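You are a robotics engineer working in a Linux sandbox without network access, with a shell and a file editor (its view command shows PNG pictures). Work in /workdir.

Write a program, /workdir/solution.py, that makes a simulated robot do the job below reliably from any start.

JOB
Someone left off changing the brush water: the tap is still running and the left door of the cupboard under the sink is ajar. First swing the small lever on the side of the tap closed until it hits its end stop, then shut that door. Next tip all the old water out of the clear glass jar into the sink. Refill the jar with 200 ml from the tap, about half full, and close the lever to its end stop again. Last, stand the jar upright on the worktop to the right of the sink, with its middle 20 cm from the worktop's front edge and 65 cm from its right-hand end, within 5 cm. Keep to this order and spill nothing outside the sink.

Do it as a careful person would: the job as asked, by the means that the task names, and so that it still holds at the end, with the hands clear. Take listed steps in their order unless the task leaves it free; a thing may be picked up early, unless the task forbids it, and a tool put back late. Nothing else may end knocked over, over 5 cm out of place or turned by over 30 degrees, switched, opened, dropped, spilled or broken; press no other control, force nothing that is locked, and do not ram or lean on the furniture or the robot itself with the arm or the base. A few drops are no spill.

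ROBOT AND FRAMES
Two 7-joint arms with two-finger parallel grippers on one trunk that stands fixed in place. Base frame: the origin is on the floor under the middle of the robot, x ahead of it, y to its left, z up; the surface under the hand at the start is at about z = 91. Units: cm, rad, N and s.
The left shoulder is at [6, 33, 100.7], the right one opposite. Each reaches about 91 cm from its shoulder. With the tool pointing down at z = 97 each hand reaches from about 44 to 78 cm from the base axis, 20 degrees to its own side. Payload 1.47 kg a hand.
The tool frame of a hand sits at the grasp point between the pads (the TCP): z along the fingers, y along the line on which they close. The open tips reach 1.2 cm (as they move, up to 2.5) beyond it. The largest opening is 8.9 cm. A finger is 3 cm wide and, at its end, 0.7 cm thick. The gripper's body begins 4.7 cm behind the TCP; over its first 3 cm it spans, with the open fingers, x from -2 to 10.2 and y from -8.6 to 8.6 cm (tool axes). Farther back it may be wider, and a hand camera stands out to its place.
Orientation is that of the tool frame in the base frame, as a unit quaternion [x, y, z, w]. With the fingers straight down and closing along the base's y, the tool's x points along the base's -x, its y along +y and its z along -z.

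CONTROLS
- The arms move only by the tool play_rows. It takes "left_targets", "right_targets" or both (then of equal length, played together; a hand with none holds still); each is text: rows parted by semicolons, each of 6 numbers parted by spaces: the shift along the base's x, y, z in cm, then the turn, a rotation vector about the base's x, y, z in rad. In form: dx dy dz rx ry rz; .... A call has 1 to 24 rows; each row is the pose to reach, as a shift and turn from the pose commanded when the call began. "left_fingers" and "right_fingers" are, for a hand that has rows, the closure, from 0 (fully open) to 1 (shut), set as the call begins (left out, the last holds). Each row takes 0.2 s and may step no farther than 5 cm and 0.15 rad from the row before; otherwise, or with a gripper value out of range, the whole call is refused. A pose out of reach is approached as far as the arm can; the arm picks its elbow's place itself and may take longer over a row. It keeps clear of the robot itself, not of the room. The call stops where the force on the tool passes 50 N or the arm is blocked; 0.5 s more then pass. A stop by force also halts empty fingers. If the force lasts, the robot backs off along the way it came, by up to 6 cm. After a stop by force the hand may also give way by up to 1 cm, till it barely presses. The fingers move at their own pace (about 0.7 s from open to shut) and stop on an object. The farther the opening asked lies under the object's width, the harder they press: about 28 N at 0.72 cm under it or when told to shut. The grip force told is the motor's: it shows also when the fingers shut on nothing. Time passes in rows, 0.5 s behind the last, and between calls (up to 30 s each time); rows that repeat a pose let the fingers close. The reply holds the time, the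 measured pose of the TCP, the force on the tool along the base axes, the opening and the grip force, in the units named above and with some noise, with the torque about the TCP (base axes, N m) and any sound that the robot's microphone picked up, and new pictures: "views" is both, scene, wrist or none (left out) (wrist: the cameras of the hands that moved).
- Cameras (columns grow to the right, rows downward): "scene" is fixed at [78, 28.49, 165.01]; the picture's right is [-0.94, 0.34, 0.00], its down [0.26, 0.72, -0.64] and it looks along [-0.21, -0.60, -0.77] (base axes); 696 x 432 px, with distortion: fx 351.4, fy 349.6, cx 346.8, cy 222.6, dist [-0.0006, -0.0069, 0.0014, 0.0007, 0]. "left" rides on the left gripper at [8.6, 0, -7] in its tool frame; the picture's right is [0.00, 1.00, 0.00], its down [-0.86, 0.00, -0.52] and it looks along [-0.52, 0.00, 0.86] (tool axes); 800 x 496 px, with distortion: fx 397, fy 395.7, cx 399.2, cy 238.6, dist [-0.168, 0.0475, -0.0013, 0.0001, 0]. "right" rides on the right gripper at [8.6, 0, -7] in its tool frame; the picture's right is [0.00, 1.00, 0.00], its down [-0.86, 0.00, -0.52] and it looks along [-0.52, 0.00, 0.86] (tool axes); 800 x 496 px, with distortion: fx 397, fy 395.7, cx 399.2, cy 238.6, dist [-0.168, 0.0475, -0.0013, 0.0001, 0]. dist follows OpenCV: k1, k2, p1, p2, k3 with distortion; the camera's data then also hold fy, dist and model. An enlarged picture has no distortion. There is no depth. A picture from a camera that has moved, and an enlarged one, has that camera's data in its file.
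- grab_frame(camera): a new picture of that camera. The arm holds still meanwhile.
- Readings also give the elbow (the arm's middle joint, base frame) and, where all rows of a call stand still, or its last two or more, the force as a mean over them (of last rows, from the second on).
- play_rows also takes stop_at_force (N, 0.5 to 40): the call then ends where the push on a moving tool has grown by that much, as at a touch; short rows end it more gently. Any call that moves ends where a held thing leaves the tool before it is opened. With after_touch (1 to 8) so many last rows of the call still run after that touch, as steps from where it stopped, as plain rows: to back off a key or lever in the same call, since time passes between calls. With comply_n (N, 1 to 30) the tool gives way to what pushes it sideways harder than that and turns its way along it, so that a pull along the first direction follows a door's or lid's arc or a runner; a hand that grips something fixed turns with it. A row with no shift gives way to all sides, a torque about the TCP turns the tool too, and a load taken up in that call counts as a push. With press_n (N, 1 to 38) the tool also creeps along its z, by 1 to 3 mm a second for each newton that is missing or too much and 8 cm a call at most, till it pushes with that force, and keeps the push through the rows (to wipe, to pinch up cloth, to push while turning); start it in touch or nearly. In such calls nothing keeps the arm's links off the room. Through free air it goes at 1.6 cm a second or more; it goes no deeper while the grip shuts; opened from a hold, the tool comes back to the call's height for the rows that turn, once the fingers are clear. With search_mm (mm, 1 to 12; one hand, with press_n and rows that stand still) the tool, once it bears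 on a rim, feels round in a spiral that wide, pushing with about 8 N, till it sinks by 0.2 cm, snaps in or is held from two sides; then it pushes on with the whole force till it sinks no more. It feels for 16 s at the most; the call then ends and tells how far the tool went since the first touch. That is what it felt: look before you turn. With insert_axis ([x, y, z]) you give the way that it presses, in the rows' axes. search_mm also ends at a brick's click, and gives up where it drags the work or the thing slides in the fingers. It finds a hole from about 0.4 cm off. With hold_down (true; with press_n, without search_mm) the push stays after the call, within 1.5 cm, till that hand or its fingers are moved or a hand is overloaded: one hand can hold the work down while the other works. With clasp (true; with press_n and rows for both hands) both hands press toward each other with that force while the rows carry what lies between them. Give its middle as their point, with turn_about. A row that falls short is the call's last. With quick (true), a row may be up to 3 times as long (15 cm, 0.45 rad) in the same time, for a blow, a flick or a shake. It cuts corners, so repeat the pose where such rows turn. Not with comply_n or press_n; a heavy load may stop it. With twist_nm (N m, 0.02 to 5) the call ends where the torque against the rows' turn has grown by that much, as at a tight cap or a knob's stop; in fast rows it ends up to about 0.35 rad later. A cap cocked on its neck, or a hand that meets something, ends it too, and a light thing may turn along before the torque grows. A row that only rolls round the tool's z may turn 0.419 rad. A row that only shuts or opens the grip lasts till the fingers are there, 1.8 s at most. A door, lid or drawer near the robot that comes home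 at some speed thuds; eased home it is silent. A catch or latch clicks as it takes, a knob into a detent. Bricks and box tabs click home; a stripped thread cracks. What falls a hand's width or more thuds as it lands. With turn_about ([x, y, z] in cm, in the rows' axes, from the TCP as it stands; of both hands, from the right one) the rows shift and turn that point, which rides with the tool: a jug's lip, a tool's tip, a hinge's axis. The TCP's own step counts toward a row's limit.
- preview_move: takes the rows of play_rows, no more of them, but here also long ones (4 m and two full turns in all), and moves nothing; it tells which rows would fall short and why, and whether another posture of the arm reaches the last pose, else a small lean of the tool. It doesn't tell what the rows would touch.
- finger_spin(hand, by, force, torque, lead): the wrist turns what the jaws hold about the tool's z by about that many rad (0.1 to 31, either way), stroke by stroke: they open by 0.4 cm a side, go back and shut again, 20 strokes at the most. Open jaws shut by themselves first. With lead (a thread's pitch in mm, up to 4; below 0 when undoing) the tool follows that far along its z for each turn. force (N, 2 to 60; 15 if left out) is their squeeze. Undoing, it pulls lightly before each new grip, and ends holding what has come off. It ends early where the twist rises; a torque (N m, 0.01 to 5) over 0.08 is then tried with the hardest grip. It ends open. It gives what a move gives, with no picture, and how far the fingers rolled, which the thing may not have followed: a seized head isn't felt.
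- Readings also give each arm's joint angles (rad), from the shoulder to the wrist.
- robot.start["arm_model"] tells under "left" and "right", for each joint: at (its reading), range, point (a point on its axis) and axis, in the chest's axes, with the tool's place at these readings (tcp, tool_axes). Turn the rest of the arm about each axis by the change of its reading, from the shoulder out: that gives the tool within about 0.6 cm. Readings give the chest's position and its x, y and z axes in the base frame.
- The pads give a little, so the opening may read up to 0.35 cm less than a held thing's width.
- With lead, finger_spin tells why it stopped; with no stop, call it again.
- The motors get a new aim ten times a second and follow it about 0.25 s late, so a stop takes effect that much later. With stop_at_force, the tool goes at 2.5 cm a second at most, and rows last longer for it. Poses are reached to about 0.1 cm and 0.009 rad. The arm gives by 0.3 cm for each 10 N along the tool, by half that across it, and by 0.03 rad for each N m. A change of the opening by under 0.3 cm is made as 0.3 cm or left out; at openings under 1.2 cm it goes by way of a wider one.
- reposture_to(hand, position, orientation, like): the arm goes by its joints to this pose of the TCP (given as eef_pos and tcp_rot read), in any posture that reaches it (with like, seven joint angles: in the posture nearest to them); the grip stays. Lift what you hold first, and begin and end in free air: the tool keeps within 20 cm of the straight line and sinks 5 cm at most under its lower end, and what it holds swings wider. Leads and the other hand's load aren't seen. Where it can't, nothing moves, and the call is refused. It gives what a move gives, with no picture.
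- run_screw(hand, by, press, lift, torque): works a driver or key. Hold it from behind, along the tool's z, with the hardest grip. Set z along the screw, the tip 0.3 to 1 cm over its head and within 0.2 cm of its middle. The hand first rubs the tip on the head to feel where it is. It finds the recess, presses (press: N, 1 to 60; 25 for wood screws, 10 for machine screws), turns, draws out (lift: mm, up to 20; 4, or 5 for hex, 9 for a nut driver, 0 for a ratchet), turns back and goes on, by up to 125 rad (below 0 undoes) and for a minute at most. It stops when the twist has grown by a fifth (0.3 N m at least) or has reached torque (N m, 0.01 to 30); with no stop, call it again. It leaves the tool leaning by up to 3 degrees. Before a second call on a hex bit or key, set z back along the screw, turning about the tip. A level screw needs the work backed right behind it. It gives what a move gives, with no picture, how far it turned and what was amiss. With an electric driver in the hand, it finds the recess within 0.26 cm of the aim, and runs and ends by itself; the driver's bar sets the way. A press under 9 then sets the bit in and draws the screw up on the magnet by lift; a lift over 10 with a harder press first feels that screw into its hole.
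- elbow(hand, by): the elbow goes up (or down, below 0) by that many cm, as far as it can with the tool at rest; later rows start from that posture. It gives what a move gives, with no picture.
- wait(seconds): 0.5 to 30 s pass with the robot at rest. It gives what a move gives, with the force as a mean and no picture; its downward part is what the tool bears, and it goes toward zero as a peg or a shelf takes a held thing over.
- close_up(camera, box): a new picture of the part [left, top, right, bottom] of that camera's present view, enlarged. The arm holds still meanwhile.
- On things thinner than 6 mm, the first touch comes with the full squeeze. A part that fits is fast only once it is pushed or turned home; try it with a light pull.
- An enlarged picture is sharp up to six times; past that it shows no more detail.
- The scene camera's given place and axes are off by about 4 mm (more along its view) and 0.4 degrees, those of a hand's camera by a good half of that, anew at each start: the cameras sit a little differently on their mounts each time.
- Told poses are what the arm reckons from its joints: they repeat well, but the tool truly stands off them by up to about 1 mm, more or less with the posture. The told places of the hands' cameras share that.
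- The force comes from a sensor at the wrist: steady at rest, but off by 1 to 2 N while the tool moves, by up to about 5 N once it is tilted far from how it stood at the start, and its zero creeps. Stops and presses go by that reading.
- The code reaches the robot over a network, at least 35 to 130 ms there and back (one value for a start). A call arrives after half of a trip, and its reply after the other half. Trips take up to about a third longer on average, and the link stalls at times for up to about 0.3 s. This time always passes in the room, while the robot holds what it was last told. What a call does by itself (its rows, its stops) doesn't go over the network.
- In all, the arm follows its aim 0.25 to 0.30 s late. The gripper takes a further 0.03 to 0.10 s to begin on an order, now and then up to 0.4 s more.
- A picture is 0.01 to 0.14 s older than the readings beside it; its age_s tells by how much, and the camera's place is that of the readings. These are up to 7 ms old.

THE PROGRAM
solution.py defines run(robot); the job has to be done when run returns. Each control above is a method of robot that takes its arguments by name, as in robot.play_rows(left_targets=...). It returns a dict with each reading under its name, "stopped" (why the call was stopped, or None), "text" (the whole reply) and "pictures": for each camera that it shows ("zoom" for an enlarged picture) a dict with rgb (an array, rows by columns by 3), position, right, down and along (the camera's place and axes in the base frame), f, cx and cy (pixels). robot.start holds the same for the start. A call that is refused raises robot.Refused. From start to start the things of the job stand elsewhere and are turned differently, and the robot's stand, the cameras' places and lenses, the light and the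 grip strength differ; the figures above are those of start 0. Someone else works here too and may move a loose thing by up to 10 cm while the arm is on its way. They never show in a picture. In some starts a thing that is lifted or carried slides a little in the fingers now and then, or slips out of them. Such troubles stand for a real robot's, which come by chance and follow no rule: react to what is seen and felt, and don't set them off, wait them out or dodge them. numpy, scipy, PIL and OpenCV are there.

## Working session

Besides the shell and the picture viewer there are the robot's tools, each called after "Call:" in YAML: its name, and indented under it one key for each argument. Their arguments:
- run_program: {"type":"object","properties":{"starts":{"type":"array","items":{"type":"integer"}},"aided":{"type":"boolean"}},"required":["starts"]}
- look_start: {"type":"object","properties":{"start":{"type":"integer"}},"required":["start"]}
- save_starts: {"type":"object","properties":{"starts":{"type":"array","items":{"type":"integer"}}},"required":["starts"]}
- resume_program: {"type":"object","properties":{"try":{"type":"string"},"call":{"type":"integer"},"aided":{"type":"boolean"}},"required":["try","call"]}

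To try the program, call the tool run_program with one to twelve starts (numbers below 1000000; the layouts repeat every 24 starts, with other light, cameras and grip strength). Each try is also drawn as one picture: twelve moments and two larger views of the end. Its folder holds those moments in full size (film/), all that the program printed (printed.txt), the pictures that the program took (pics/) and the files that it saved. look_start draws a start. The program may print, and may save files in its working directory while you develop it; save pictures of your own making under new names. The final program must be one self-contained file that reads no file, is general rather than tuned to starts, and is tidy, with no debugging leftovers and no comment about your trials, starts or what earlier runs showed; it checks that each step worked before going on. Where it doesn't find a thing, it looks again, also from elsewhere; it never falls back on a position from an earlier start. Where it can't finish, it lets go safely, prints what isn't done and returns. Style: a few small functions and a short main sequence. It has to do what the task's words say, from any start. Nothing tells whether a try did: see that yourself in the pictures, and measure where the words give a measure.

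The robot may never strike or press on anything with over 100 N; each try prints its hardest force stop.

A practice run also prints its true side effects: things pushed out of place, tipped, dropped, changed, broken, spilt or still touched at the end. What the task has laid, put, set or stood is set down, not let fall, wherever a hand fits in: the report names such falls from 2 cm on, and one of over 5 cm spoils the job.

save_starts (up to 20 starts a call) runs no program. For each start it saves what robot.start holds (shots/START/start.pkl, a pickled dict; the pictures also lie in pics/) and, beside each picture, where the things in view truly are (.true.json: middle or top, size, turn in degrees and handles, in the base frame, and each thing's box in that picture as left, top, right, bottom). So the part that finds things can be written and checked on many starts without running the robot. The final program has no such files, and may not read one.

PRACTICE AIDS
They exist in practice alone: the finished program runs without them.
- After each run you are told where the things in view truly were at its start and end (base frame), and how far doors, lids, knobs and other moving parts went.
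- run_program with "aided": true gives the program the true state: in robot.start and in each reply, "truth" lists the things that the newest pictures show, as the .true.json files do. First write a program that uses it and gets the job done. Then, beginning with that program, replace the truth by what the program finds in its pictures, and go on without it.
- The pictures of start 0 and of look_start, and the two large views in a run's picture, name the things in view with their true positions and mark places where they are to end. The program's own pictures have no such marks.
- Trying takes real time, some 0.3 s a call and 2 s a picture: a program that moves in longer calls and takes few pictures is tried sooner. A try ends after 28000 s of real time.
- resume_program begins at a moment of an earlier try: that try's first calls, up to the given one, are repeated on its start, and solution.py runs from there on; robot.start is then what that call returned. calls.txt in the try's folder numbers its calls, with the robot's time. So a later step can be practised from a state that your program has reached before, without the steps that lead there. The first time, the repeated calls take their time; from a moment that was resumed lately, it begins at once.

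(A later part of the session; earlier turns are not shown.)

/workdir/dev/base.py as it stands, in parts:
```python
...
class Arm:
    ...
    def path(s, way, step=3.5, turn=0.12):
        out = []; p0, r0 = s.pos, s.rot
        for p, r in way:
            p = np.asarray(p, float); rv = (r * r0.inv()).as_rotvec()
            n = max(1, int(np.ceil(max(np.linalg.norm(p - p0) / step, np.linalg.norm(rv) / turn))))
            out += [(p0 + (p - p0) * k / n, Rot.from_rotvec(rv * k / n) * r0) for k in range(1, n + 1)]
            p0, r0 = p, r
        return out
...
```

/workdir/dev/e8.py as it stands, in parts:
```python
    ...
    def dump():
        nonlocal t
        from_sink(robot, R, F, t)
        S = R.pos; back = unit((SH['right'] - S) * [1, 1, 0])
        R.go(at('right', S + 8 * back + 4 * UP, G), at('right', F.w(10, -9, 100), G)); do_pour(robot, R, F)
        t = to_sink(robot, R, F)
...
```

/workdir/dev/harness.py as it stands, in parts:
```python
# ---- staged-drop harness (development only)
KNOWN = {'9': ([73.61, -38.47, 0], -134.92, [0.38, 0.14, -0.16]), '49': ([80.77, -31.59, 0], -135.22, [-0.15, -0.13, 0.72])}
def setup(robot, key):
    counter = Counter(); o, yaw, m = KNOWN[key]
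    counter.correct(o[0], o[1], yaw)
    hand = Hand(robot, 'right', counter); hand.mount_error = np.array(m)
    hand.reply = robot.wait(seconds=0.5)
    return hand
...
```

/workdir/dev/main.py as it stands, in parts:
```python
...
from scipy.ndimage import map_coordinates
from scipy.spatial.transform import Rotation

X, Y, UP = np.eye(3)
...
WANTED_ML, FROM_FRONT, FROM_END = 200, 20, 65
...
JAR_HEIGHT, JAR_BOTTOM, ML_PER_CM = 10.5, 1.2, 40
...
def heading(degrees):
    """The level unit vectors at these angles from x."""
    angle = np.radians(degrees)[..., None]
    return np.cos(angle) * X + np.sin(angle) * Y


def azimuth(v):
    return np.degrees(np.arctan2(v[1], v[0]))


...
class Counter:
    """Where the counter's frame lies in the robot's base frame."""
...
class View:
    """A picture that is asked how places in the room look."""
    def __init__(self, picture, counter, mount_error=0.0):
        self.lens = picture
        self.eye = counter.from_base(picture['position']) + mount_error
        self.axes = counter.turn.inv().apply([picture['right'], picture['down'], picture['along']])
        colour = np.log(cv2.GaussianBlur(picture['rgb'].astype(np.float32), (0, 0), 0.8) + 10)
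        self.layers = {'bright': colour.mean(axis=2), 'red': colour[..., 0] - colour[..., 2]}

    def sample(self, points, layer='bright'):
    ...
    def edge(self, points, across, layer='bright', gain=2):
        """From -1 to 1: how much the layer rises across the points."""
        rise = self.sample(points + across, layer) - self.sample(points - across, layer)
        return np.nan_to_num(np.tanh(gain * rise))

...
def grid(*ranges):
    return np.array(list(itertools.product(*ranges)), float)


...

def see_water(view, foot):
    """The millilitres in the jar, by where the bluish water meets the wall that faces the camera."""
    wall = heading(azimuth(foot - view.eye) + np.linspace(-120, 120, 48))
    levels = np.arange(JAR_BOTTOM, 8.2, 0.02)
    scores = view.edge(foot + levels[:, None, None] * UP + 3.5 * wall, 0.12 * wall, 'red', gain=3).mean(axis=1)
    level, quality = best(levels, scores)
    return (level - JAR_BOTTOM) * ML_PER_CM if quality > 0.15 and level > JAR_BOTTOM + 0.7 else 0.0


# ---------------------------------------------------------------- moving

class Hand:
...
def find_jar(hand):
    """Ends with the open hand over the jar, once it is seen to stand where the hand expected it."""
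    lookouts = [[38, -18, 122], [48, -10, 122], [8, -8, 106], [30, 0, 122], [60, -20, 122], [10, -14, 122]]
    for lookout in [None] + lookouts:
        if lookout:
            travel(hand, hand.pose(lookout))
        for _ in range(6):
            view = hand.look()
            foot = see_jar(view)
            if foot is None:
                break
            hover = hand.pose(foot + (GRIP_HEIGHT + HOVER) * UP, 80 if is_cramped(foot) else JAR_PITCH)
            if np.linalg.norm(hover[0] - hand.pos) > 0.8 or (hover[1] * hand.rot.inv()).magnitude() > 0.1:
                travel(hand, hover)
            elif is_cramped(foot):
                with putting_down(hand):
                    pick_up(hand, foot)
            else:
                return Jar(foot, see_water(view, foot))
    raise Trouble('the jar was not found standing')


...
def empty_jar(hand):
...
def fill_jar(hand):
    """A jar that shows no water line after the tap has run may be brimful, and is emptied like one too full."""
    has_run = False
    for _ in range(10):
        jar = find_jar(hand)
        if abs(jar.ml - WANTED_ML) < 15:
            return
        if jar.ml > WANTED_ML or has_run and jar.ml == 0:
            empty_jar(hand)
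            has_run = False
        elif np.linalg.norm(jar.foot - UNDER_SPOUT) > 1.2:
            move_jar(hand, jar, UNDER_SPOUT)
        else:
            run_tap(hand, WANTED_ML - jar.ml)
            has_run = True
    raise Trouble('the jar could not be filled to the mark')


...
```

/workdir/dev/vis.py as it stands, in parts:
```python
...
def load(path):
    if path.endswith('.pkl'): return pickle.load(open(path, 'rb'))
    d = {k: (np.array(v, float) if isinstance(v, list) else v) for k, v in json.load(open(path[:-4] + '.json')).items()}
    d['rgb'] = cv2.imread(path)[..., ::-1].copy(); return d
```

Call:
run_program:
  starts: [48,50,52,53,54,55,56,57,58,59,60,62]

```text
start 48: the program ran to its end; ended at 190 s after 104 calls; force stops 0; side effects: none; picture: runs/024_start48/film.png
truly, at the start (base frame, cm): tap lever middle [85.1, -58.2, 97.7], turned to 40.0 degrees (shut 0.0, open 40.0); left sink cupboard door middle [65.3, 1.5, 44.3], turned to 20.0 degrees (shut 0.0, open 94.0); rinse jar middle [47.5, -57.4, 96.2], turned -68.0 degrees; sink bowl middle [73.7, -38.4, 75.2], turned -135.0 degrees; right worktop top [25.7, -85.5, 91.0], turned -135.0 degrees
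truly, at the end (base frame, cm): tap lever middle [86.0, -59.1, 98.2], turned to -0.0 degrees (shut 0.0, open 40.0); left sink cupboard door middle [69.8, -4.4, 44.3], turned to -0.0 degrees (shut 0.0, open 94.0); rinse jar middle [37.0, -58.4, 96.2], turned -76.0 degrees; sink bowl middle [73.7, -38.4, 75.2], turned -135.0 degrees; right worktop top [25.7, -85.5, 91.0], turned -135.0 degrees; mug middle [15.6, -72.1, 95.7], turned -135.0 degrees; kitchen roll middle [57.3, -81.3, 102.5], turned 135.0 degrees
truly, parts that move: tap lever turns from 0 (shut) to 40 (open) degrees: 40 at the start, -0 to 40 on the way, -0 at the end; left sink cupboard door turns from 0 (shut) to 94 (open) degrees: 20 at the start, -0 to 20 on the way, -0 at the end; tap spout turns from 0 (shut) to 60 (open) degrees: 0 at the start, 0 to 0 on the way, 0 at the end; right sink cupboard door turns from 0 (shut) to 94 (open) degrees: 0 at the start, 0 to 0 on the way, 0 at the end; kettle lid turns from 0 (shut) to 82 (open) degrees: -0 at the start, -0 to -0 on the way, -0 at the end; kettle switch turns from 0 (shut) to 14 (open) degrees: 0 at the start, 0 to 0 on the way, 0 at the end; top drawer slides from 0 (shut) to 475 (open) mm: 0 at the start, 0 to 0 on the way, 0 at the end
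The jar holds 194 ml and stands 0.1 cm from its place.

start 50: the program ran to its end; ended at 190 s after 102 calls; force stops 0; side effects: none; picture: runs/024_start50/film.png
truly, at the start (base frame, cm): tap lever middle [92.2, -51.1, 97.7], turned to 40.0 degrees (shut 0.0, open 40.0); left sink cupboard door middle [72.4, 8.5, 44.3], turned to 20.0 degrees (shut 0.0, open 94.0); rinse jar middle [49.8, -55.4, 96.2], turned 178.0 degrees; sink bowl middle [80.8, -31.3, 75.2], turned -135.0 degrees; right worktop top [32.8, -78.4, 91.0], turned -135.0 degrees
truly, at the end (base frame, cm): tap lever middle [93.1, -52.0, 98.2], turned to 0.1 degrees (shut 0.0, open 40.0); left sink cupboard door middle [76.9, 2.7, 44.3], turned to -0.0 degrees (shut 0.0, open 94.0); rinse jar middle [44.1, -51.7, 96.2], turned 179.0 degrees; sink bowl middle [80.8, -31.3, 75.2], turned -135.0 degrees; right worktop top [32.8, -78.4, 91.0], turned -135.0 degrees; kitchen roll middle [64.4, -74.3, 102.5], turned 135.0 degrees; mug middle [22.6, -65.1, 95.7], turned -135.0 degrees
truly, parts that move: tap lever turns from 0 (shut) to 40 (open) degrees: 40 at the start, 0 to 40 on the way, 0.1 at the end; left sink cupboard door turns from 0 (shut) to 94 (open) degrees: 20 at the start, -0 to 20 on the way, -0 at the end; tap spout turns from 0 (shut) to 60 (open) degrees: 0 at the start, 0 to 0 on the way, -0 at the end; right sink cupboard door turns from 0 (shut) to 94 (open) degrees: 0 at the start, 0 to 0 on the way, 0 at the end; kettle lid turns from 0 (shut) to 82 (open) degrees: -0 at the start, -0 to -0 on the way, -0 at the end; kettle switch turns from 0 (shut) to 14 (open) degrees: 0 at the start, 0 to 0 on the way, 0 at the end; top drawer slides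 from 0 (shut) to 475 (open) mm: 0 at the start, 0 to 0 on the way, 0 at the end
The jar holds 198 ml and stands 0.1 cm from its place.

start 52: the program ran to its end; ended at 193 s after 106 calls; force stops 0; side effects: none; picture: runs/024_start52/film.png
truly, at the start (base frame, cm): tap lever middle [85.1, -58.2, 97.7], turned to 40.0 degrees (shut 0.0, open 40.0); left sink cupboard door middle [65.3, 1.5, 44.3], turned to 20.0 degrees (shut 0.0, open 94.0); rinse jar middle [28.4, -56.9, 96.2], turned 53.0 degrees; sink bowl middle [73.7, -38.4, 75.2], turned -135.0 degrees; right worktop top [25.7, -85.5, 91.0], turned -135.0 degrees
truly, at the end (base frame, cm): tap lever middle [86.0, -59.1, 98.2], turned to -0.0 degrees (shut 0.0, open 40.0); left sink cupboard door middle [69.8, -4.4, 44.3], turned to -0.0 degrees (shut 0.0, open 94.0); rinse jar middle [37.2, -57.9, 96.2], turned 62.0 degrees; sink bowl middle [73.7, -38.4, 75.2], turned -135.0 degrees; right worktop top [25.7, -85.5, 91.0], turned -135.0 degrees; kitchen roll middle [57.3, -81.3, 102.5], turned 135.0 degrees; mug middle [15.6, -72.1, 95.7], turned -135.0 degrees
truly, parts that move: tap lever turns from 0 (shut) to 40 (open) degrees: 40 at the start, -0 to 40 on the way, -0 at the end; left sink cupboard door turns from 0 (shut) to 94 (open) degrees: 20 at the start, -0 to 20 on the way, -0 at the end; tap spout turns from 0 (shut) to 60 (open) degrees: 0 at the start, 0 to 0 on the way, 0 at the end; right sink cupboard door turns from 0 (shut) to 94 (open) degrees: 0 at the start, 0 to 0 on the way, 0 at the end; kettle lid turns from 0 (shut) to 82 (open) degrees: -0 at the start, -0 to -0 on the way, -0 at the end; kettle switch turns from 0 (shut) to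 14 (open) degrees: 0 at the start, 0 to 0 on the way, 0 at the end; top drawer slides from 0 (shut) to 475 (open) mm: 0 at the start, 0 to 0 on the way, 0 at the end
The jar holds 199 ml and stands 0.1 cm from its place.

start 53: the program ran to its end; ended at 196 s after 104 calls; force stops 0; side effects: none; picture: runs/024_start53/film.png
truly, at the start (base frame, cm): tap lever middle [85.1, -58.2, 97.7], turned to 40.0 degrees (shut 0.0, open 40.0); left sink cupboard door middle [65.3, 1.5, 44.3], turned to 20.0 degrees (shut 0.0, open 94.0); rinse jar middle [33.2, -62.2, 96.2], turned 142.0 degrees; sink bowl middle [73.7, -38.4, 75.2], turned -135.0 degrees; right worktop top [25.7, -85.5, 91.0], turned -135.0 degrees
truly, at the end (base frame, cm): tap lever middle [86.0, -59.1, 98.2], turned to -0.0 degrees (shut 0.0, open 40.0); left sink cupboard door middle [69.8, -4.4, 44.3], turned to -0.0 degrees (shut 0.0, open 94.0); rinse jar middle [37.0, -58.1, 96.2], turned 151.0 degrees; sink bowl middle [73.7, -38.4, 75.2], turned -135.0 degrees; right worktop top [25.7, -85.5, 91.0], turned -135.0 degrees; mug middle [15.6, -72.1, 95.7], turned -135.0 degrees; kitchen roll middle [57.3, -81.3, 102.5], turned 135.0 degrees
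truly, parts that move: tap lever turns from 0 (shut) to 40 (open) degrees: 40 at the start, -0 to 40 on the way, -0 at the end; left sink cupboard door turns from 0 (shut) to 94 (open) degrees: 20 at the start, -0 to 20 on the way, -0 at the end; tap spout turns from 0 (shut) to 60 (open) degrees: 0 at the start, 0 to 0 on the way, -0 at the end; right sink cupboard door turns from 0 (shut) to 94 (open) degrees: 0 at the start, 0 to 0 on the way, 0 at the end; kettle lid turns from 0 (shut) to 82 (open) degrees: -0 at the start, -0 to -0 on the way, -0 at the end; kettle switch turns from 0 (shut) to 14 (open) degrees: 0 at the start, 0 to 0 on the way, 0 at the end; top drawer slides from 0 (shut) to 475 (open) mm: 0 at the start, 0 to 0 on the way, 0 at the end; second drawer slides from 0 (shut) to 475 (open) mm: 0 at the start, 0 to 0 on the way, 0 at the end
The jar holds 201 ml and stands 0.1 cm from its place.

start 54: the program ran to its end; ended at 184 s after 104 calls; force stops 0; side effects: none; picture: runs/024_start54/film.png
truly, at the start (base frame, cm): tap lever middle [85.1, -58.2, 97.7], turned to 40.0 degrees (shut 0.0, open 40.0); left sink cupboard door middle [65.3, 1.5, 44.3], turned to 20.0 degrees (shut 0.0, open 94.0); rinse jar middle [36.9, -46.1, 96.2], turned 97.0 degrees; sink bowl middle [73.7, -38.4, 75.2], turned -135.0 degrees; right worktop top [25.7, -85.5, 91.0], turned -135.0 degrees
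truly, at the end (base frame, cm): tap lever middle [86.0, -59.1, 98.2], turned to -0.0 degrees (shut 0.0, open 40.0); left sink cupboard door middle [69.8, -4.4, 44.3], turned to -0.0 degrees (shut 0.0, open 94.0); rinse jar middle [37.1, -58.7, 96.2], turned 81.0 degrees; sink bowl middle [73.7, -38.4, 75.2], turned -135.0 degrees; right worktop top [25.7, -85.5, 91.0], turned -135.0 degrees; kitchen roll middle [57.3, -81.3, 102.5], turned 135.0 degrees; mug middle [15.6, -72.1, 95.7], turned -135.0 degrees
truly, parts that move: tap lever turns from 0 (shut) to 40 (open) degrees: 40 at the start, -0 to 40 on the way, -0 at the end; left sink cupboard door turns from 0 (shut) to 94 (open) degrees: 20 at the start, -0 to 20 on the way, -0 at the end; tap spout turns from 0 (shut) to 60 (open) degrees: 0 at the start, 0 to 0 on the way, -0 at the end; right sink cupboard door turns from 0 (shut) to 94 (open) degrees: 0 at the start, 0 to 0 on the way, 0 at the end; kettle switch turns from 0 (shut) to 14 (open) degrees: 0 at the start, 0 to 0 on the way, 0 at the end; kettle lid turns from 0 (shut) to 82 (open) degrees: -0 at the start, -0 to -0 on the way, -0 at the end; top drawer slides from 0 (shut) to 475 (open) mm: 0 at the start, 0 to 0 on the way, 0 at the end
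The jar holds 202 ml and stands 0.2 cm from its place.

start 55: the program ran to its end; ended at 192 s after 106 calls; force stops 0; side effects: none; picture: runs/024_start55/film.png
truly, at the start (base frame, cm): tap lever middle [88.7, -54.7, 97.7], turned to 40.0 degrees (shut 0.0, open 40.0); left sink cupboard door middle [68.9, 5.0, 44.3], turned to 20.0 degrees (shut 0.0, open 94.0); rinse jar middle [33.9, -49.4, 96.2], turned 24.0 degrees; sink bowl middle [77.3, -34.8, 75.2], turned -135.0 degrees; right worktop top [29.2, -81.9, 91.0], turned -135.0 degrees; mug middle [19.1, -68.6, 95.7], turned -135.0 degrees; kitchen roll middle [60.8, -77.8, 102.5], turned 135.0 degrees
truly, at the end (base frame, cm): tap lever middle [89.5, -55.6, 98.2], turned to 0.0 degrees (shut 0.0, open 40.0); left sink cupboard door middle [73.3, -0.9, 44.3], turned to -0.0 degrees (shut 0.0, open 94.0); rinse jar middle [40.5, -54.7, 96.2], turned 21.0 degrees; sink bowl middle [77.3, -34.8, 75.2], turned -135.0 degrees; right worktop top [29.2, -81.9, 91.0], turned -135.0 degrees; mug middle [19.1, -68.6, 95.7], turned -135.0 degrees; kitchen roll middle [60.8, -77.8, 102.5], turned 135.0 degrees
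truly, parts that move: tap lever turns from 0 (shut) to 40 (open) degrees: 40 at the start, 0 to 40 on the way, 0 at the end; left sink cupboard door turns from 0 (shut) to 94 (open) degrees: 20 at the start, -0 to 20 on the way, -0 at the end; tap spout turns from 0 (shut) to 60 (open) degrees: 0 at the start, 0 to 0 on the way, -0 at the end; right sink cupboard door turns from 0 (shut) to 94 (open) degrees: 0 at the start, 0 to 0 on the way, 0 at the end; kettle lid turns from 0 (shut) to 82 (open) degrees: -0 at the start, -0 to -0 on the way, -0 at the end; kettle switch turns from 0 (shut) to 14 (open) degrees: 0 at the start, 0 to 0 on the way, 0 at the end; top drawer slides from 0 (shut) to 475 (open) mm: 0 at the start, 0 to 0 on the way, 0 at the end
The jar holds 201 ml and stands 0.0 cm from its place.

start 56: the program ran to its end; ended at 197 s after 107 calls; force stops 0; side effects: none; picture: runs/024_start56/film.png
truly, at the start (base frame, cm): tap lever middle [85.1, -58.2, 97.7], turned to 40.0 degrees (shut 0.0, open 40.0); left sink cupboard door middle [65.3, 1.5, 44.3], turned to 20.0 degrees (shut 0.0, open 94.0); rinse jar middle [44.2, -57.1, 96.2], turned -61.0 degrees; sink bowl middle [73.7, -38.4, 75.2], turned -135.0 degrees; right worktop top [25.7, -85.5, 91.0], turned -135.0 degrees
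truly, at the end (base frame, cm): tap lever middle [86.0, -59.1, 98.2], turned to 0.2 degrees (shut 0.0, open 40.0); left sink cupboard door middle [69.8, -4.4, 44.3], turned to -0.0 degrees (shut 0.0, open 94.0); rinse jar middle [76.7, -41.6, 79.2], turned -32.0 degrees; sink bowl middle [73.7, -38.4, 75.2], turned -135.0 degrees; right worktop top [25.7, -85.5, 91.0], turned -135.0 degrees; tap spout middle [84.7, -49.4, 118.2], turned to 0.0 degrees (shut 0.0, open 60.0)
truly, parts that move: tap lever turns from 0 (shut) to 40 (open) degrees: 40 at the start, 0 to 40 on the way, 0.2 at the end; left sink cupboard door turns from 0 (shut) to 94 (open) degrees: 20 at the start, -0 to 20 on the way, -0 at the end; tap spout turns from 0 (shut) to 60 (open) degrees: 0 at the start, 0 to 0 on the way, 0 at the end; right sink cupboard door turns from 0 (shut) to 94 (open) degrees: 0 at the start, 0 to 0 on the way, 0 at the end; kettle lid turns from 0 (shut) to 82 (open) degrees: -0 at the start, -0 to -0 on the way, -0 at the end; kettle switch turns from 0 (shut) to 14 (open) degrees: 0 at the start, 0 to 0 on the way, 0 at the end; top drawer slides from 0 (shut) to 475 (open) mm: 0 at the start, 0 to 0 on the way, 0 at the end
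Stopped: the jar was not found standing. Not done: refill the jar, stand the jar on the worktop.

start 57: the program ran to its end; ended at 184 s after 104 calls; force stops 0; side effects: none; picture: runs/024_start57/film.png
truly, at the start (base frame, cm): tap lever middle [85.1, -58.2, 97.7], turned to 40.0 degrees (shut 0.0, open 40.0); left sink cupboard door middle [65.3, 1.5, 44.3], turned to 20.0 degrees (shut 0.0, open 94.0); rinse jar middle [36.9, -58.0, 96.2], turned 82.0 degrees; sink bowl middle [73.7, -38.4, 75.2], turned -135.0 degrees; right worktop top [25.7, -85.5, 91.0], turned -135.0 degrees
truly, at the end (base frame, cm): tap lever middle [86.0, -59.1, 98.2], turned to -0.0 degrees (shut 0.0, open 40.0); left sink cupboard door middle [69.8, -4.4, 44.3], turned to -0.0 degrees (shut 0.0, open 94.0); rinse jar middle [37.2, -58.4, 96.2], turned 86.0 degrees; sink bowl middle [73.7, -38.4, 75.2], turned -135.0 degrees; right worktop top [25.7, -85.5, 91.0], turned -135.0 degrees; kitchen roll middle [57.3, -81.3, 102.5], turned 135.0 degrees; mug middle [15.6, -72.1, 95.7], turned -135.0 degrees
truly, parts that move: tap lever turns from 0 (shut) to 40 (open) degrees: 40 at the start, -0 to 40 on the way, -0 at the end; left sink cupboard door turns from 0 (shut) to 94 (open) degrees: 20 at the start, -0 to 20 on the way, -0 at the end; tap spout turns from 0 (shut) to 60 (open) degrees: 0 at the start, 0 to 0 on the way, -0 at the end; right sink cupboard door turns from 0 (shut) to 94 (open) degrees: 0 at the start, 0 to 0 on the way, 0 at the end; kettle lid turns from 0 (shut) to 82 (open) degrees: -0 at the start, -0 to -0 on the way, -0 at the end; kettle switch turns from 0 (shut) to 14 (open) degrees: 0 at the start, 0 to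 0 on the way, 0 at the end; top drawer slides from 0 (shut) to 475 (open) mm: 0 at the start, 0 to 0 on the way, 0 at the end
The jar holds 206 ml and stands 0.2 cm from its place.

start 58: the program ran to its end; ended at 205 s after 115 calls; force stops 0; side effects: none; picture: runs/024_start58/film.png
truly, at the start (base frame, cm): tap lever middle [88.7, -54.7, 97.7], turned to 40.0 degrees (shut 0.0, open 40.0); left sink cupboard door middle [68.9, 5.0, 44.3], turned to 20.0 degrees (shut 0.0, open 94.0); rinse jar middle [38.0, -47.4, 96.2], turned 134.0 degrees; sink bowl middle [77.3, -34.8, 75.2], turned -135.0 degrees
truly, at the end (base frame, cm): tap lever middle [89.5, -55.6, 98.2], turned to -0.0 degrees (shut 0.0, open 40.0); left sink cupboard door middle [73.3, -0.9, 44.3], turned to -0.0 degrees (shut 0.0, open 94.0); rinse jar middle [40.4, -55.2, 96.2], turned 122.0 degrees; sink bowl middle [77.3, -34.8, 75.2], turned -135.0 degrees; right worktop top [29.2, -81.9, 91.0], turned -135.0 degrees; mug middle [19.1, -68.6, 95.7], turned -135.0 degrees; kitchen roll middle [60.8, -77.8, 102.5], turned 135.0 degrees
truly, parts that move: tap lever turns from 0 (shut) to 40 (open) degrees: 40 at the start, -0 to 40 on the way, -0 at the end; left sink cupboard door turns from 0 (shut) to 94 (open) degrees: 20 at the start, -0 to 20 on the way, -0 at the end; tap spout turns from 0 (shut) to 60 (open) degrees: 0 at the start, 0 to 0 on the way, 0 at the end; right sink cupboard door turns from 0 (shut) to 94 (open) degrees: 0 at the start, 0 to 0 on the way, 0 at the end; kettle lid turns from 0 (shut) to 82 (open) degrees: -0 at the start, -0 to -0 on the way, -0 at the end; kettle switch turns from 0 (shut) to 14 (open) degrees: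 0 at the start, 0 to 0 on the way, 0 at the end; top drawer slides from 0 (shut) to 475 (open) mm: 0 at the start, 0 to 0 on the way, 0 at the end
The jar is not where the fingers should have it; looking for it again.
The jar holds 191 ml and stands 0.1 cm from its place.

start 59: the program ran to its end; ended at 184 s after 104 calls; force stops 0; side effects: none; picture: runs/024_start59/film.png
truly, at the start (base frame, cm): tap lever middle [85.1, -58.2, 97.7], turned to 40.0 degrees (shut 0.0, open 40.0); left sink cupboard door middle [65.3, 1.5, 44.3], turned to 20.0 degrees (shut 0.0, open 94.0); rinse jar middle [36.3, -58.3, 96.2], turned 14.0 degrees; sink bowl middle [73.7, -38.4, 75.2], turned -135.0 degrees; right worktop top [25.7, -85.5, 91.0], turned -135.0 degrees
truly, at the end (base frame, cm): tap lever middle [86.0, -59.1, 98.2], turned to 0.1 degrees (shut 0.0, open 40.0); left sink cupboard door middle [69.8, -4.4, 44.3], turned to -0.0 degrees (shut 0.0, open 94.0); rinse jar middle [37.5, -58.3, 96.2], turned 14.0 degrees; sink bowl middle [73.7, -38.4, 75.2], turned -135.0 degrees; right worktop top [25.7, -85.5, 91.0], turned -135.0 degrees; kitchen roll middle [57.3, -81.3, 102.5], turned 135.0 degrees; mug middle [15.6, -72.1, 95.7], turned -135.0 degrees
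truly, parts that move: tap lever turns from 0 (shut) to 40 (open) degrees: 40 at the start, -0 to 40 on the way, 0.1 at the end; left sink cupboard door turns from 0 (shut) to 94 (open) degrees: 20 at the start, -0 to 20 on the way, -0 at the end; tap spout turns from 0 (shut) to 60 (open) degrees: 0 at the start, 0 to 0 on the way, -0 at the end; right sink cupboard door turns from 0 (shut) to 94 (open) degrees: 0 at the start, 0 to 0 on the way, 0 at the end; kettle lid turns from 0 (shut) to 82 (open) degrees: -0 at the start, -0 to -0 on the way, -0 at the end; kettle switch turns from 0 (shut) to 14 (open) degrees: 0 at the start, 0 to 0 on the way, 0 at the end; top drawer slides from 0 (shut) to 475 (open) mm: 0 at the start, 0 to 0 on the way, 0 at the end
The jar holds 194 ml and stands 0.2 cm from its place.

start 60: the program ran to its end; ended at 193 s after 104 calls; force stops 0; side effects: none; picture: runs/024_start60/film.png
truly, at the start (base frame, cm): tap lever middle [88.7, -54.7, 97.7], turned to 40.0 degrees (shut 0.0, open 40.0); left sink cupboard door middle [68.9, 5.0, 44.3], turned to 20.0 degrees (shut 0.0, open 94.0); rinse jar middle [47.4, -55.3, 96.2], turned -49.0 degrees; sink bowl middle [77.3, -34.8, 75.2], turned -135.0 degrees; right worktop top [29.2, -81.9, 91.0], turned -135.0 degrees; mug middle [19.1, -68.6, 95.7], turned -135.0 degrees
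truly, at the end (base frame, cm): tap lever middle [89.5, -55.6, 98.2], turned to -0.0 degrees (shut 0.0, open 40.0); left sink cupboard door middle [73.3, -0.9, 44.3], turned to -0.0 degrees (shut 0.0, open 94.0); rinse jar middle [40.2, -54.8, 96.2], turned -56.0 degrees; sink bowl middle [77.3, -34.8, 75.2], turned -135.0 degrees; right worktop top [29.2, -81.9, 91.0], turned -135.0 degrees; mug middle [19.1, -68.6, 95.7], turned -135.0 degrees; kitchen roll middle [60.8, -77.8, 102.5], turned 135.0 degrees
truly, parts that move: tap lever turns from 0 (shut) to 40 (open) degrees: 40 at the start, -0 to 40 on the way, -0 at the end; left sink cupboard door turns from 0 (shut) to 94 (open) degrees: 20 at the start, -0 to 20 on the way, -0 at the end; tap spout turns from 0 (shut) to 60 (open) degrees: 0 at the start, 0 to 0 on the way, 0 at the end; right sink cupboard door turns from 0 (shut) to 94 (open) degrees: 0 at the start, 0 to 0 on the way, 0 at the end; kettle lid turns from 0 (shut) to 82 (open) degrees: -0 at the start, -0 to -0 on the way, -0 at the end; kettle switch turns from 0 (shut) to 14 (open) degrees: 0 at the start, 0 to 0 on the way, 0 at the end; top drawer slides from 0 (shut) to 475 (open) mm: 0 at the start, 0 to 0 on the way, 0 at the end
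The jar holds 192 ml and stands 0.1 cm from its place.

start 62: the program ran to its end; ended at 189 s after 104 calls; force stops 0; side effects: none; picture: runs/024_start62/film.png
truly, at the start (base frame, cm): tap lever middle [85.1, -58.2, 97.7], turned to 40.0 degrees (shut 0.0, open 40.0); left sink cupboard door middle [65.3, 1.5, 44.3], turned to 20.0 degrees (shut 0.0, open 94.0); rinse jar middle [35.2, -65.3, 96.2], turned -24.0 degrees; sink bowl middle [73.7, -38.4, 75.2], turned -135.0 degrees; right worktop top [25.7, -85.5, 91.0], turned -135.0 degrees
truly, at the end (base frame, cm): tap lever middle [86.0, -59.1, 98.2], turned to 0.2 degrees (shut 0.0, open 40.0); left sink cupboard door middle [69.8, -4.4, 44.3], turned to -0.0 degrees (shut 0.0, open 94.0); rinse jar middle [37.1, -58.5, 96.2], turned -15.0 degrees; sink bowl middle [73.7, -38.4, 75.2], turned -135.0 degrees; right worktop top [25.7, -85.5, 91.0], turned -135.0 degrees; kitchen roll middle [57.3, -81.3, 102.5], turned 135.0 degrees; mug middle [15.6, -72.1, 95.7], turned -135.0 degrees
truly, parts that move: tap lever turns from 0 (shut) to 40 (open) degrees: 40 at the start, -0 to 40 on the way, 0.2 at the end; left sink cupboard door turns from 0 (shut) to 94 (open) degrees: 20 at the start, -0 to 20 on the way, -0 at the end; tap spout turns from 0 (shut) to 60 (open) degrees: 0 at the start, 0 to 0 on the way, -0 at the end; right sink cupboard door turns from 0 (shut) to 94 (open) degrees: 0 at the start, 0 to 0 on the way, 0 at the end; kettle lid turns from 0 (shut) to 82 (open) degrees: -0 at the start, -0 to -0 on the way, -0 at the end; kettle switch turns from 0 (shut) to 14 (open) degrees: 0 at the start, 0 to 0 on the way, 0 at the end; top drawer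 slides from 0 (shut) to 475 (open) mm: 0 at the start, 0 to 0 on the way, 0 at the end; second drawer slides from 0 (shut) to 475 (open) mm: 0 at the start, 0 to 0 on the way, 0 at the end
The jar holds 201 ml and stands 0.0 cm from its place.
```

```bash
cd /workdir; python3 dev/rep.py 024 | grep "start5[68]"; tail -22 runs/024_start56/log.txt | cut -c1-140; tail -30 runs/024_start56/calls.txt | tr '\n' ';'
```

```text
024_start56 L40.0 s0.03 D20.0 D0.50 nojar(0.05) w198(0.44) h8.9(0.43) w0(0.24) w0(0.26) s0.04 w44(0.28) s0.03 nojar(0.25) nojar(0.21) nojar(0.16) nojar(0.25) nojar(0.19) nojar(0.18) nojar(0.28)
024_start58 L40.0 s0.02 D20.0 D-0.5 nojar(0.05) w201(0.42) h9.1(0.47) h9.3(0.45) h9.3(0.48) h9.1(0.46) SEAT#19@108 [ 0.08 -0.09 -1.72] q 0.43 TOUCH[ 5.03 -4.91 83.75] w0(0.14) w0(0.14) w0(0.17) s0.02 w192(0.33) w192(0.34) w191(0.39)
128 #22 play 4 {} at [  6.96  21.93 105.46] F [-0.6  0.9  3.6] gap 1.12 
130 #22 play 12 {'stop_at_force': 10} at [  6.95  22.26 105.49] F [-0.1 -0.4  2.3] gap 1.12 stopped in row 6 (right hand): the force on the 
136 #23 stream 0.04
136 #23 leave_lever True q 0.26
136 #24 see_jar [ 0.19  4.53 74.  ] q 0.71
140 #25 see_jar [ 0.13  4.39 74.  ] q 0.95
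140 #25 see_water 44.00 q 0.28
151 #25 play 5 {'comply_n': 2} at [  6.92  22.28 105.4 ] F [2.8 1.4 1. ] gap 1.12 
151 #25 counter [ 73.84 -38.54   0.  ] -134.76
151 #25 grip_lever True q 0.28
155 #25 play 17 {} at [  6.89  18.62 104.35] F [0.6 2.3 4.5] gap 1.12 
157 #25 play 4 {} at [  6.92  21.97 105.49] F [1.3 0.4 5.3] gap 1.12 
159 #25 play 12 {'stop_at_force': 10} at [  6.89  22.32 105.55] F [ 0.8 -0.2  3. ] gap 1.12 stopped in row 7 (right hand): the force on the 
164 #26 stream 0.03
164 #26 leave_lever True q 0.28
164 #27 see_jar None q 0.25
167 #28 see_jar None q 0.21
169 #29 see_jar None q 0.16
173 #30 see_jar None q 0.25
176 #31 see_jar None q 0.19
180 #32 see_jar None q 0.18
184 #33 see_jar None q 0.28
78 140.0 s play_rows;79 140.1 s grab_frame;80 143.0 s play_rows;81 145.2 s play_rows;82 146.6 s play_rows;83 149.2 s play_rows;84 151.2 s play_rows;85 155.2 s play_rows;86 156.6 s play_rows;87 158.7 s play_rows;88 160.5 s play_rows;89 164.1 s play_rows;90 164.2 s grab_frame;91 164.3 s grab_frame;92 167.0 s play_rows;93 167.1 s grab_frame;94 169.2 s play_rows;95 169.3 s grab_frame;96 173.1 s play_rows;97 173.2 s grab_frame;98 176.1 s play_rows;99 176.2 s grab_frame;100 179.6 s play_rows;101 179.6 s grab_frame;102 184.4 s play_rows;103 184.5 s grab_frame;104 187.5 s play_rows;105 191.3 s play_rows;106 193.3 s play_rows;107 197.1 s play_rows;
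```

```bash
cd /workdir && python3 - <<'E'
import cv2,numpy as np
ims=[]
for f in ['v10','v22','v25']:
    im=cv2.imread('runs/024_start56/%s.jpg'%f); ims.append(cv2.resize(im[170:450,260:540],None,fx=1.4,fy=1.4,interpolation=cv2.INTER_CUBIC))
im=cv2.imread('runs/024_start56/v30.jpg'); ims.append(cv2.resize(im[60:340,260:540],None,fx=1.4,fy=1.4,interpolation=cv2.INTER_CUBIC))
cv2.imwrite('dev/m.png',np.hstack(ims))
E
```

```text
(no output)
```

View /workdir/dev/m.png

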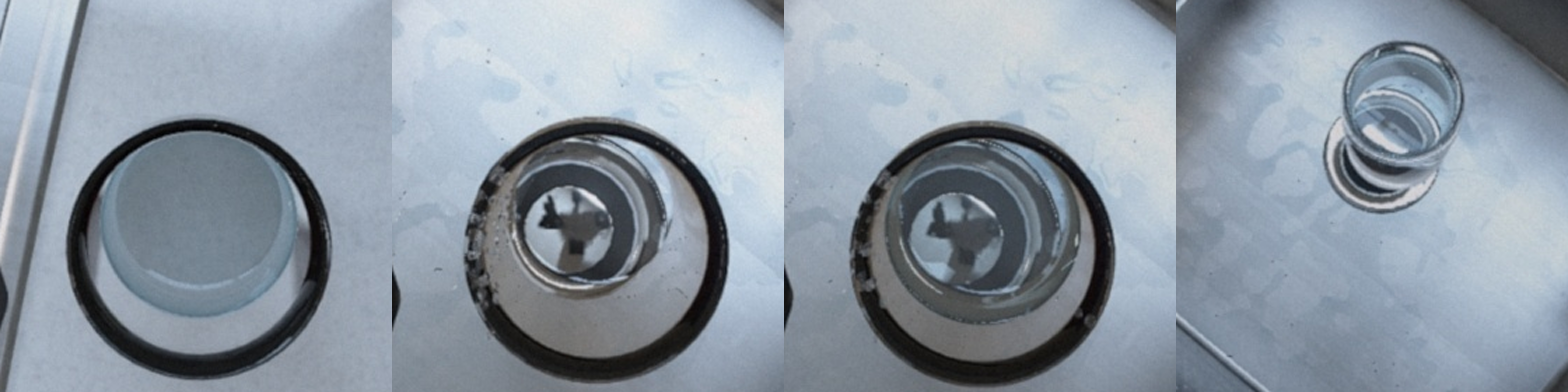

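```bash
cd /workdir && cat > dev/wdata.py <<'E'
import sys,glob,pickle,re,cv2,numpy as np
sys.path.insert(0,'/workdir/dev')
import main as M
def view(run,n):
    c=pickle.load(open('%s/v%02d.cam'%(run,n),'rb')); lens=dict(c['lens']); lens['rgb']=cv2.imread('%s/v%02d.jpg'%(run,n))[...,::-1]
    v=M.View(lens,M.Counter()); v.eye=c['eye']; v.axes=c['axes']; v.cam=c; return v
def water_cases(pattern='runs/0[12]*_start*'):
    for run in sorted(glob.glob('/workdir/'+pattern)):
        try: L=open(run+'/log.txt').read().splitlines()
        except Exception: continue
        if int(run.split('/')[-1][:3])<17: continue
        foot=None
        for l in L:
            w=l.split()
            if 'see_jar [' in l: foot=np.array([float(x) for x in l.split('[')[1].split(']')[0].split()])
            if 'see_water' in l: yield run,int(w[1][1:]),foot,float(w[3])
E
cat > dev/t20.py <<'E'
from wdata import *
import matplotlib; matplotlib.use('Agg'); import matplotlib.pyplot as P
levels=np.arange(0.6,10,0.02); out=[]
for run,n,foot,ml in water_cases():
    v=view(run,n); wall=M.heading(M.azimuth(foot-v.eye)+np.linspace(-120,120,48))
    pts=foot+levels[:,None,None]*M.UP+3.5*wall
    kind='empty' if ml==0 else 'sink' if foot[2]<80 else 'top'
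    out.append((run[-11:],n,kind,ml,v.edge(pts,0.12*wall,'red',gain=3),v.edge(pts,0.12*wall,'bright',gain=3)))
pickle.dump(out,open('w.pkl','wb'))
f,ax=P.subplots(2,3,figsize=(16,8))
for r,n,kind,ml,a,b in out:
    j=['empty','sink','top'].index(kind); bad=0<ml<150
    for i,s in enumerate((a,b)): ax[i,j].plot(levels,s.mean(1),'r' if bad else 'k',lw=1.5 if bad else .3); ax[i,j].set_title(kind+' '+['red','bright'][i]); ax[i,j].grid(True)
P.tight_layout(); P.savefig('m.png',dpi=85); print(len(out))
E
cd dev && python3 t20.py
```

```text
Traceback (most recent call last):
  File "/workdir/dev/t20.py", line 2, in <module>
    import matplotlib; matplotlib.use('Agg'); import matplotlib.pyplot as P
    ^^^^^^^^^^^^^^^^^
ModuleNotFoundError: No module named 'matplotlib'
```

View /workdir/dev/m.png

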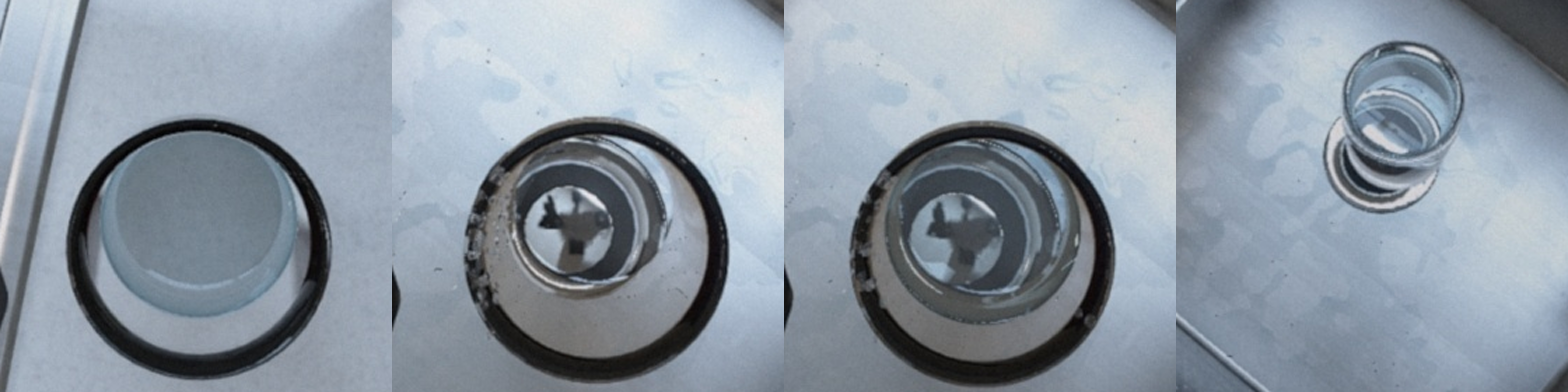

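```bash
cd /workdir/dev && cat >> wdata.py <<'E'
def plot(x,curves,title,lo=-.6,hi=.9,W=500,H=330):
    im=np.full((H,W,3),255,np.uint8); fx=lambda v:((np.asarray(v)-x[0])/(x[-1]-x[0])*(W-1)); fy=lambda v:((hi-np.asarray(v))/(hi-lo)*(H-1))
    for t in np.arange(np.ceil(x[0]),x[-1]): cv2.line(im,(int(fx(t)),0),(int(fx(t)),H),(220,220,220)); cv2.putText(im,'%d'%t,(int(fx(t)),H-4),0,.4,(0,0,0))
    for t in np.arange(-1,1.1,.2): cv2.line(im,(0,int(fy(t))),(W,int(fy(t))),(220,220,220)); cv2.putText(im,'%.1f'%t,(2,int(fy(t))),0,.4,(0,0,0))
    for y,bad in sorted(curves,key=lambda c:c[1]): cv2.polylines(im,[np.c_[fx(x),fy(y)].astype(np.int32)],False,(0,0,255) if bad else (90,60,0),2 if bad else 1,cv2.LINE_AA)
    cv2.putText(im,title,(40,16),0,.55,(0,0,0)); return im
E
sed -i '/matplotlib/d' t20.py && sed -i '/^f,ax/,$d' t20.py && cat >> t20.py <<'E'
rows=[np.hstack([plot(levels,[(o[4+i].mean(1),0<o[3]<150) for o in out if o[2]==k],k+' '+name) for k in ('empty','sink','top')]) for i,name in enumerate(('red','bright'))]
cv2.imwrite('m.png',np.vstack(rows)); print(len(out))
E
python3 t20.py
```

```text
252
```

View /workdir/dev/m.png

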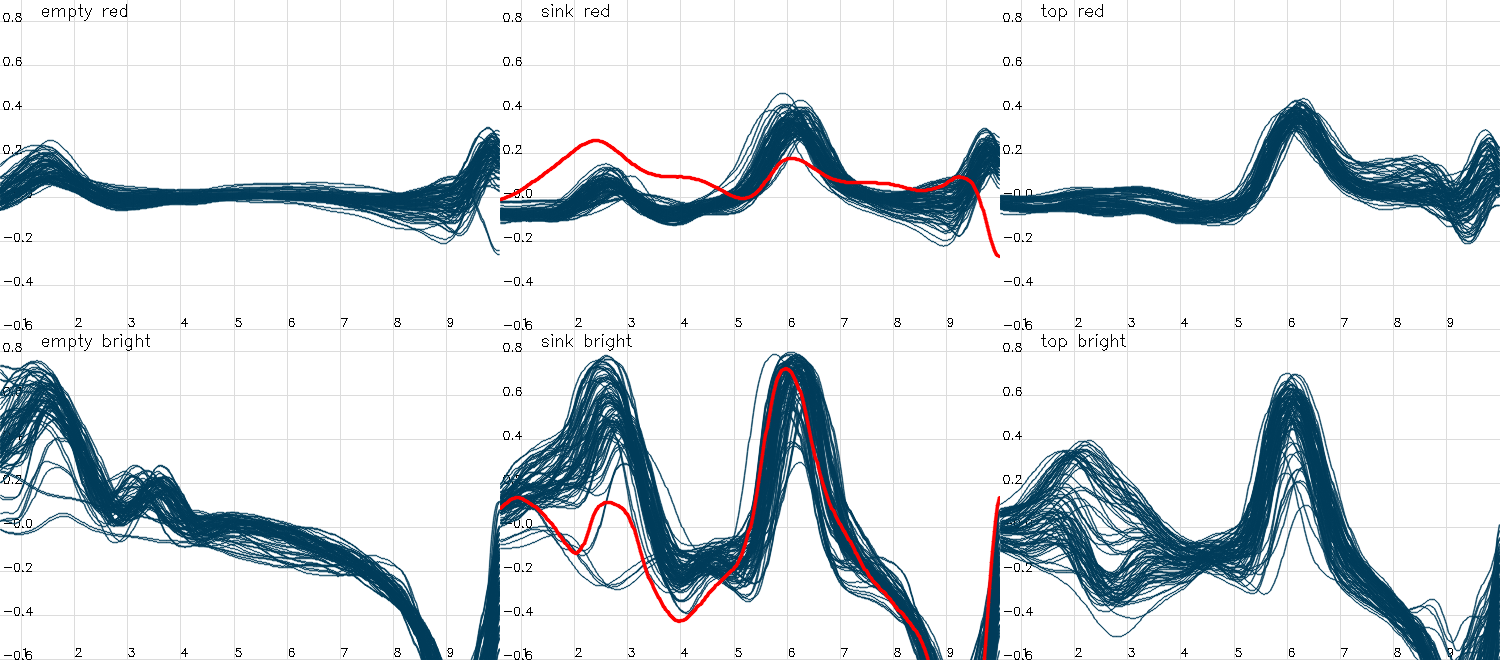

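```bash
cd /workdir/dev && cat > t21.py <<'E'
from wdata import *
from scipy.signal import find_peaks
levels=np.arange(0.6,10,0.02); res={}
cases=list(water_cases())
for run,n,foot,ml in cases:
    v=view(run,n); wall=M.heading(M.azimuth(foot-v.eye)+np.linspace(-120,120,48))
    pts=foot+levels[:,None,None]*M.UP+3.5*wall
    kind='empty' if ml==0 else 'sink' if foot[2]<80 else 'top'
    for k,g in ((1,2),(2,1.5),(3,1),(2,1)):
        v.layers['dry']=v.layers['bright']+k*v.layers['red']
        res.setdefault((k,g),[]).append((kind,ml,v.edge(pts,0.12*wall,'dry',gain=g).mean(1),run[-11:],n,foot))
for key,out in res.items():
    line=(levels>5.3)&(levels<7); 
    true=[o[2][line].max() for o in out if o[0]!='empty']
    false=[o[2][levels>(2.8 if o[0]=='empty' else 7.2)].max() for o in out]
    d=[(levels[line][o[2][line].argmax()]-1.2)*40-o[1] for o in out if o[1]>150]
    old=[(levels[line][o[2][line].argmax()]-1.2)*40 for o in out if o[0]=='top' and o[4]<14]
    bottom=[levels[levels<3][o[2][levels<3].argmax()] for o in out if o[0]=='empty' and o[2][levels<3].max()>.25]
    print(key,'true min %.2f'%min(true),'false max %.2f'%max(false),'diff %.1f+-%.1f'%(np.mean(d),np.std(d)),'old %.1f+-%.1f'%(np.mean(old),np.std(old)),'bottom max',max(bottom))
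out=res[(2,1.5)]
cv2.imwrite('m.png',np.hstack([plot(levels,[(o[2],0<o[1]<150) for o in out if o[0]==k],k) for k in ('empty','sink','top')]))
E
python3 t21.py
```

```text
(1, 2) true min 0.24 false max 0.21 diff -1.1+-2.4 old 198.1+-2.4 bottom max 1.700000000000001
(2, 1.5) true min 0.33 false max 0.26 diff -0.8+-2.1 old 198.6+-2.2 bottom max 1.700000000000001
(3, 1) true min 0.34 false max 0.25 diff -0.5+-1.9 old 199.1+-2.1 bottom max 1.680000000000001
(2, 1) true min 0.23 false max 0.20 diff -0.5+-2.1 old 198.8+-2.2 bottom max 1.700000000000001
```

View /workdir/dev/m.png

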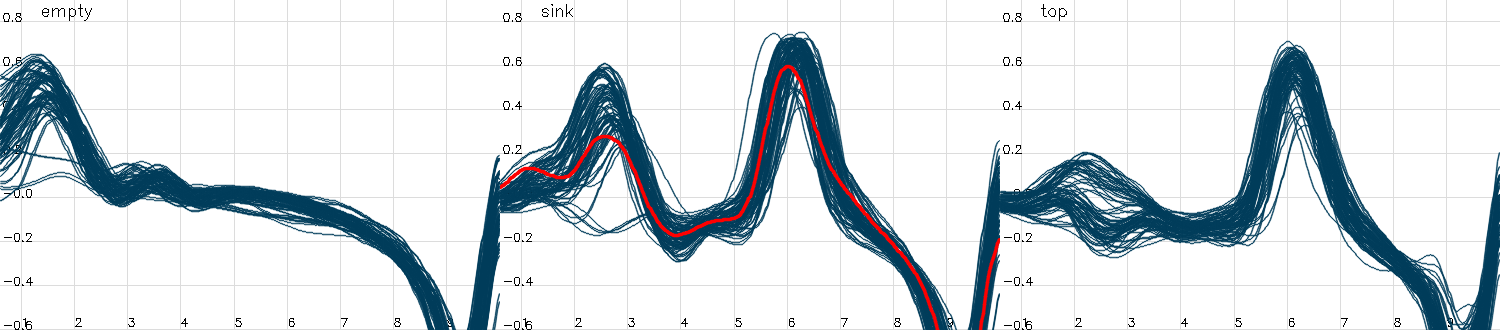

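```bash
cd /workdir && python3 - <<'E'
s=open('dev/main.py').read()
s=s.replace("from scipy.spatial.transform import Rotation\n","from scipy.signal import find_peaks\nfrom scipy.spatial.transform import Rotation\n")
s=s.replace("""        self.layers = {'bright': colour.mean(axis=2), 'red': colour[..., 0] - colour[..., 2]}
""","""        bright, blue = colour.mean(axis=2), colour[..., 2] - colour[..., 0]
        self.layers = {'bright': bright, 'dry': bright - 2 * blue}
""")
old=s[s.index('def see_water'):s.index('# ---------------------------------------------------------------- moving')]
new='''def see_water(view, foot):
    """The millilitres in the jar, by the highest line on its wall below which it is darker and bluer."""
    wall = heading(azimuth(foot - view.eye) + np.linspace(-120, 120, 48))
    levels = np.arange(JAR_BOTTOM, JAR_HEIGHT - 1, 0.02)
    scores = view.edge(foot + levels[:, None, None] * UP + 3.5 * wall, 0.12 * wall, 'dry', gain=1.5).mean(axis=1)
    lines = levels[find_peaks(scores, height=0.23, prominence=0.1)[0]]
    depth = max(lines, default=0) - JAR_BOTTOM
    return depth * ML_PER_CM if depth > 0.7 else 0.0


'''
s=s.replace(old,new)
s=s.replace("[8, -8, 106], [30, 0, 122], [60, -20, 122], [10, -14, 122]]","[8, -8, 106], [0, 4, 92], [30, 0, 122], [60, -20, 122], [10, -14, 122]]")
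s=s.replace('''    """A jar that shows no water line after the tap has run may be brimful, and is emptied like one too full."""''','''    """The rim hides the line of a brimful jar, so one that seems far too low after a filling is emptied, too."""''')
s=s.replace("has_run and jar.ml == 0:","(has_run and jar.ml < 0.7 * WANTED_ML):")
open('dev/main.py','w').write(s)
E
cd dev && cat > t22.py <<'E'
from wdata import *
r=[(run[-11:],n,ml,M.see_water(view(run,n),foot)) for run,n,foot,ml in water_cases()]
print(len(r),[x for x in r if abs(x[2]-x[3])>8])
E
python3 t22.py; cd ..; grep "counter\|fingertips" runs/024_start56/log.txt | tail -5;  grep "fingertips" runs/024_start56/log.txt
```

```text
252 [('024_start56', 25, 44.0, np.float64(192.00000000000017))]
7 #1 fit_fingertips ([ 0.26 -0.24  0.  ] 0.51) q 0.51
7 #1 counter [ 73.82 -38.75   0.  ] -134.76
19 #3 counter [ 73.82 -38.58   0.  ] -134.76
122 #22 counter [ 73.84 -38.54   0.  ] -134.76
151 #25 counter [ 73.84 -38.54   0.  ] -134.76
7 #1 fit_fingertips ([ 0.26 -0.24  0.  ] 0.51) q 0.51
```

```bash
cd /workdir && sed -i "s/^KNOWN = {/KNOWN = {'56': ([73.84, -38.54, 0], -134.76, [0.26, -0.24, 0]), /" dev/harness.py && cat dev/main.py dev/debug.py dev/harness.py > solution.py; cat >> solution.py <<'E'
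def run(robot):
    hand = setup(robot, '56')
    jar = find_jar(hand); print(jar)
    empty_jar(hand)
    fill_jar(hand)
    print(find_jar(hand))
E
```

```text
(no output)
```

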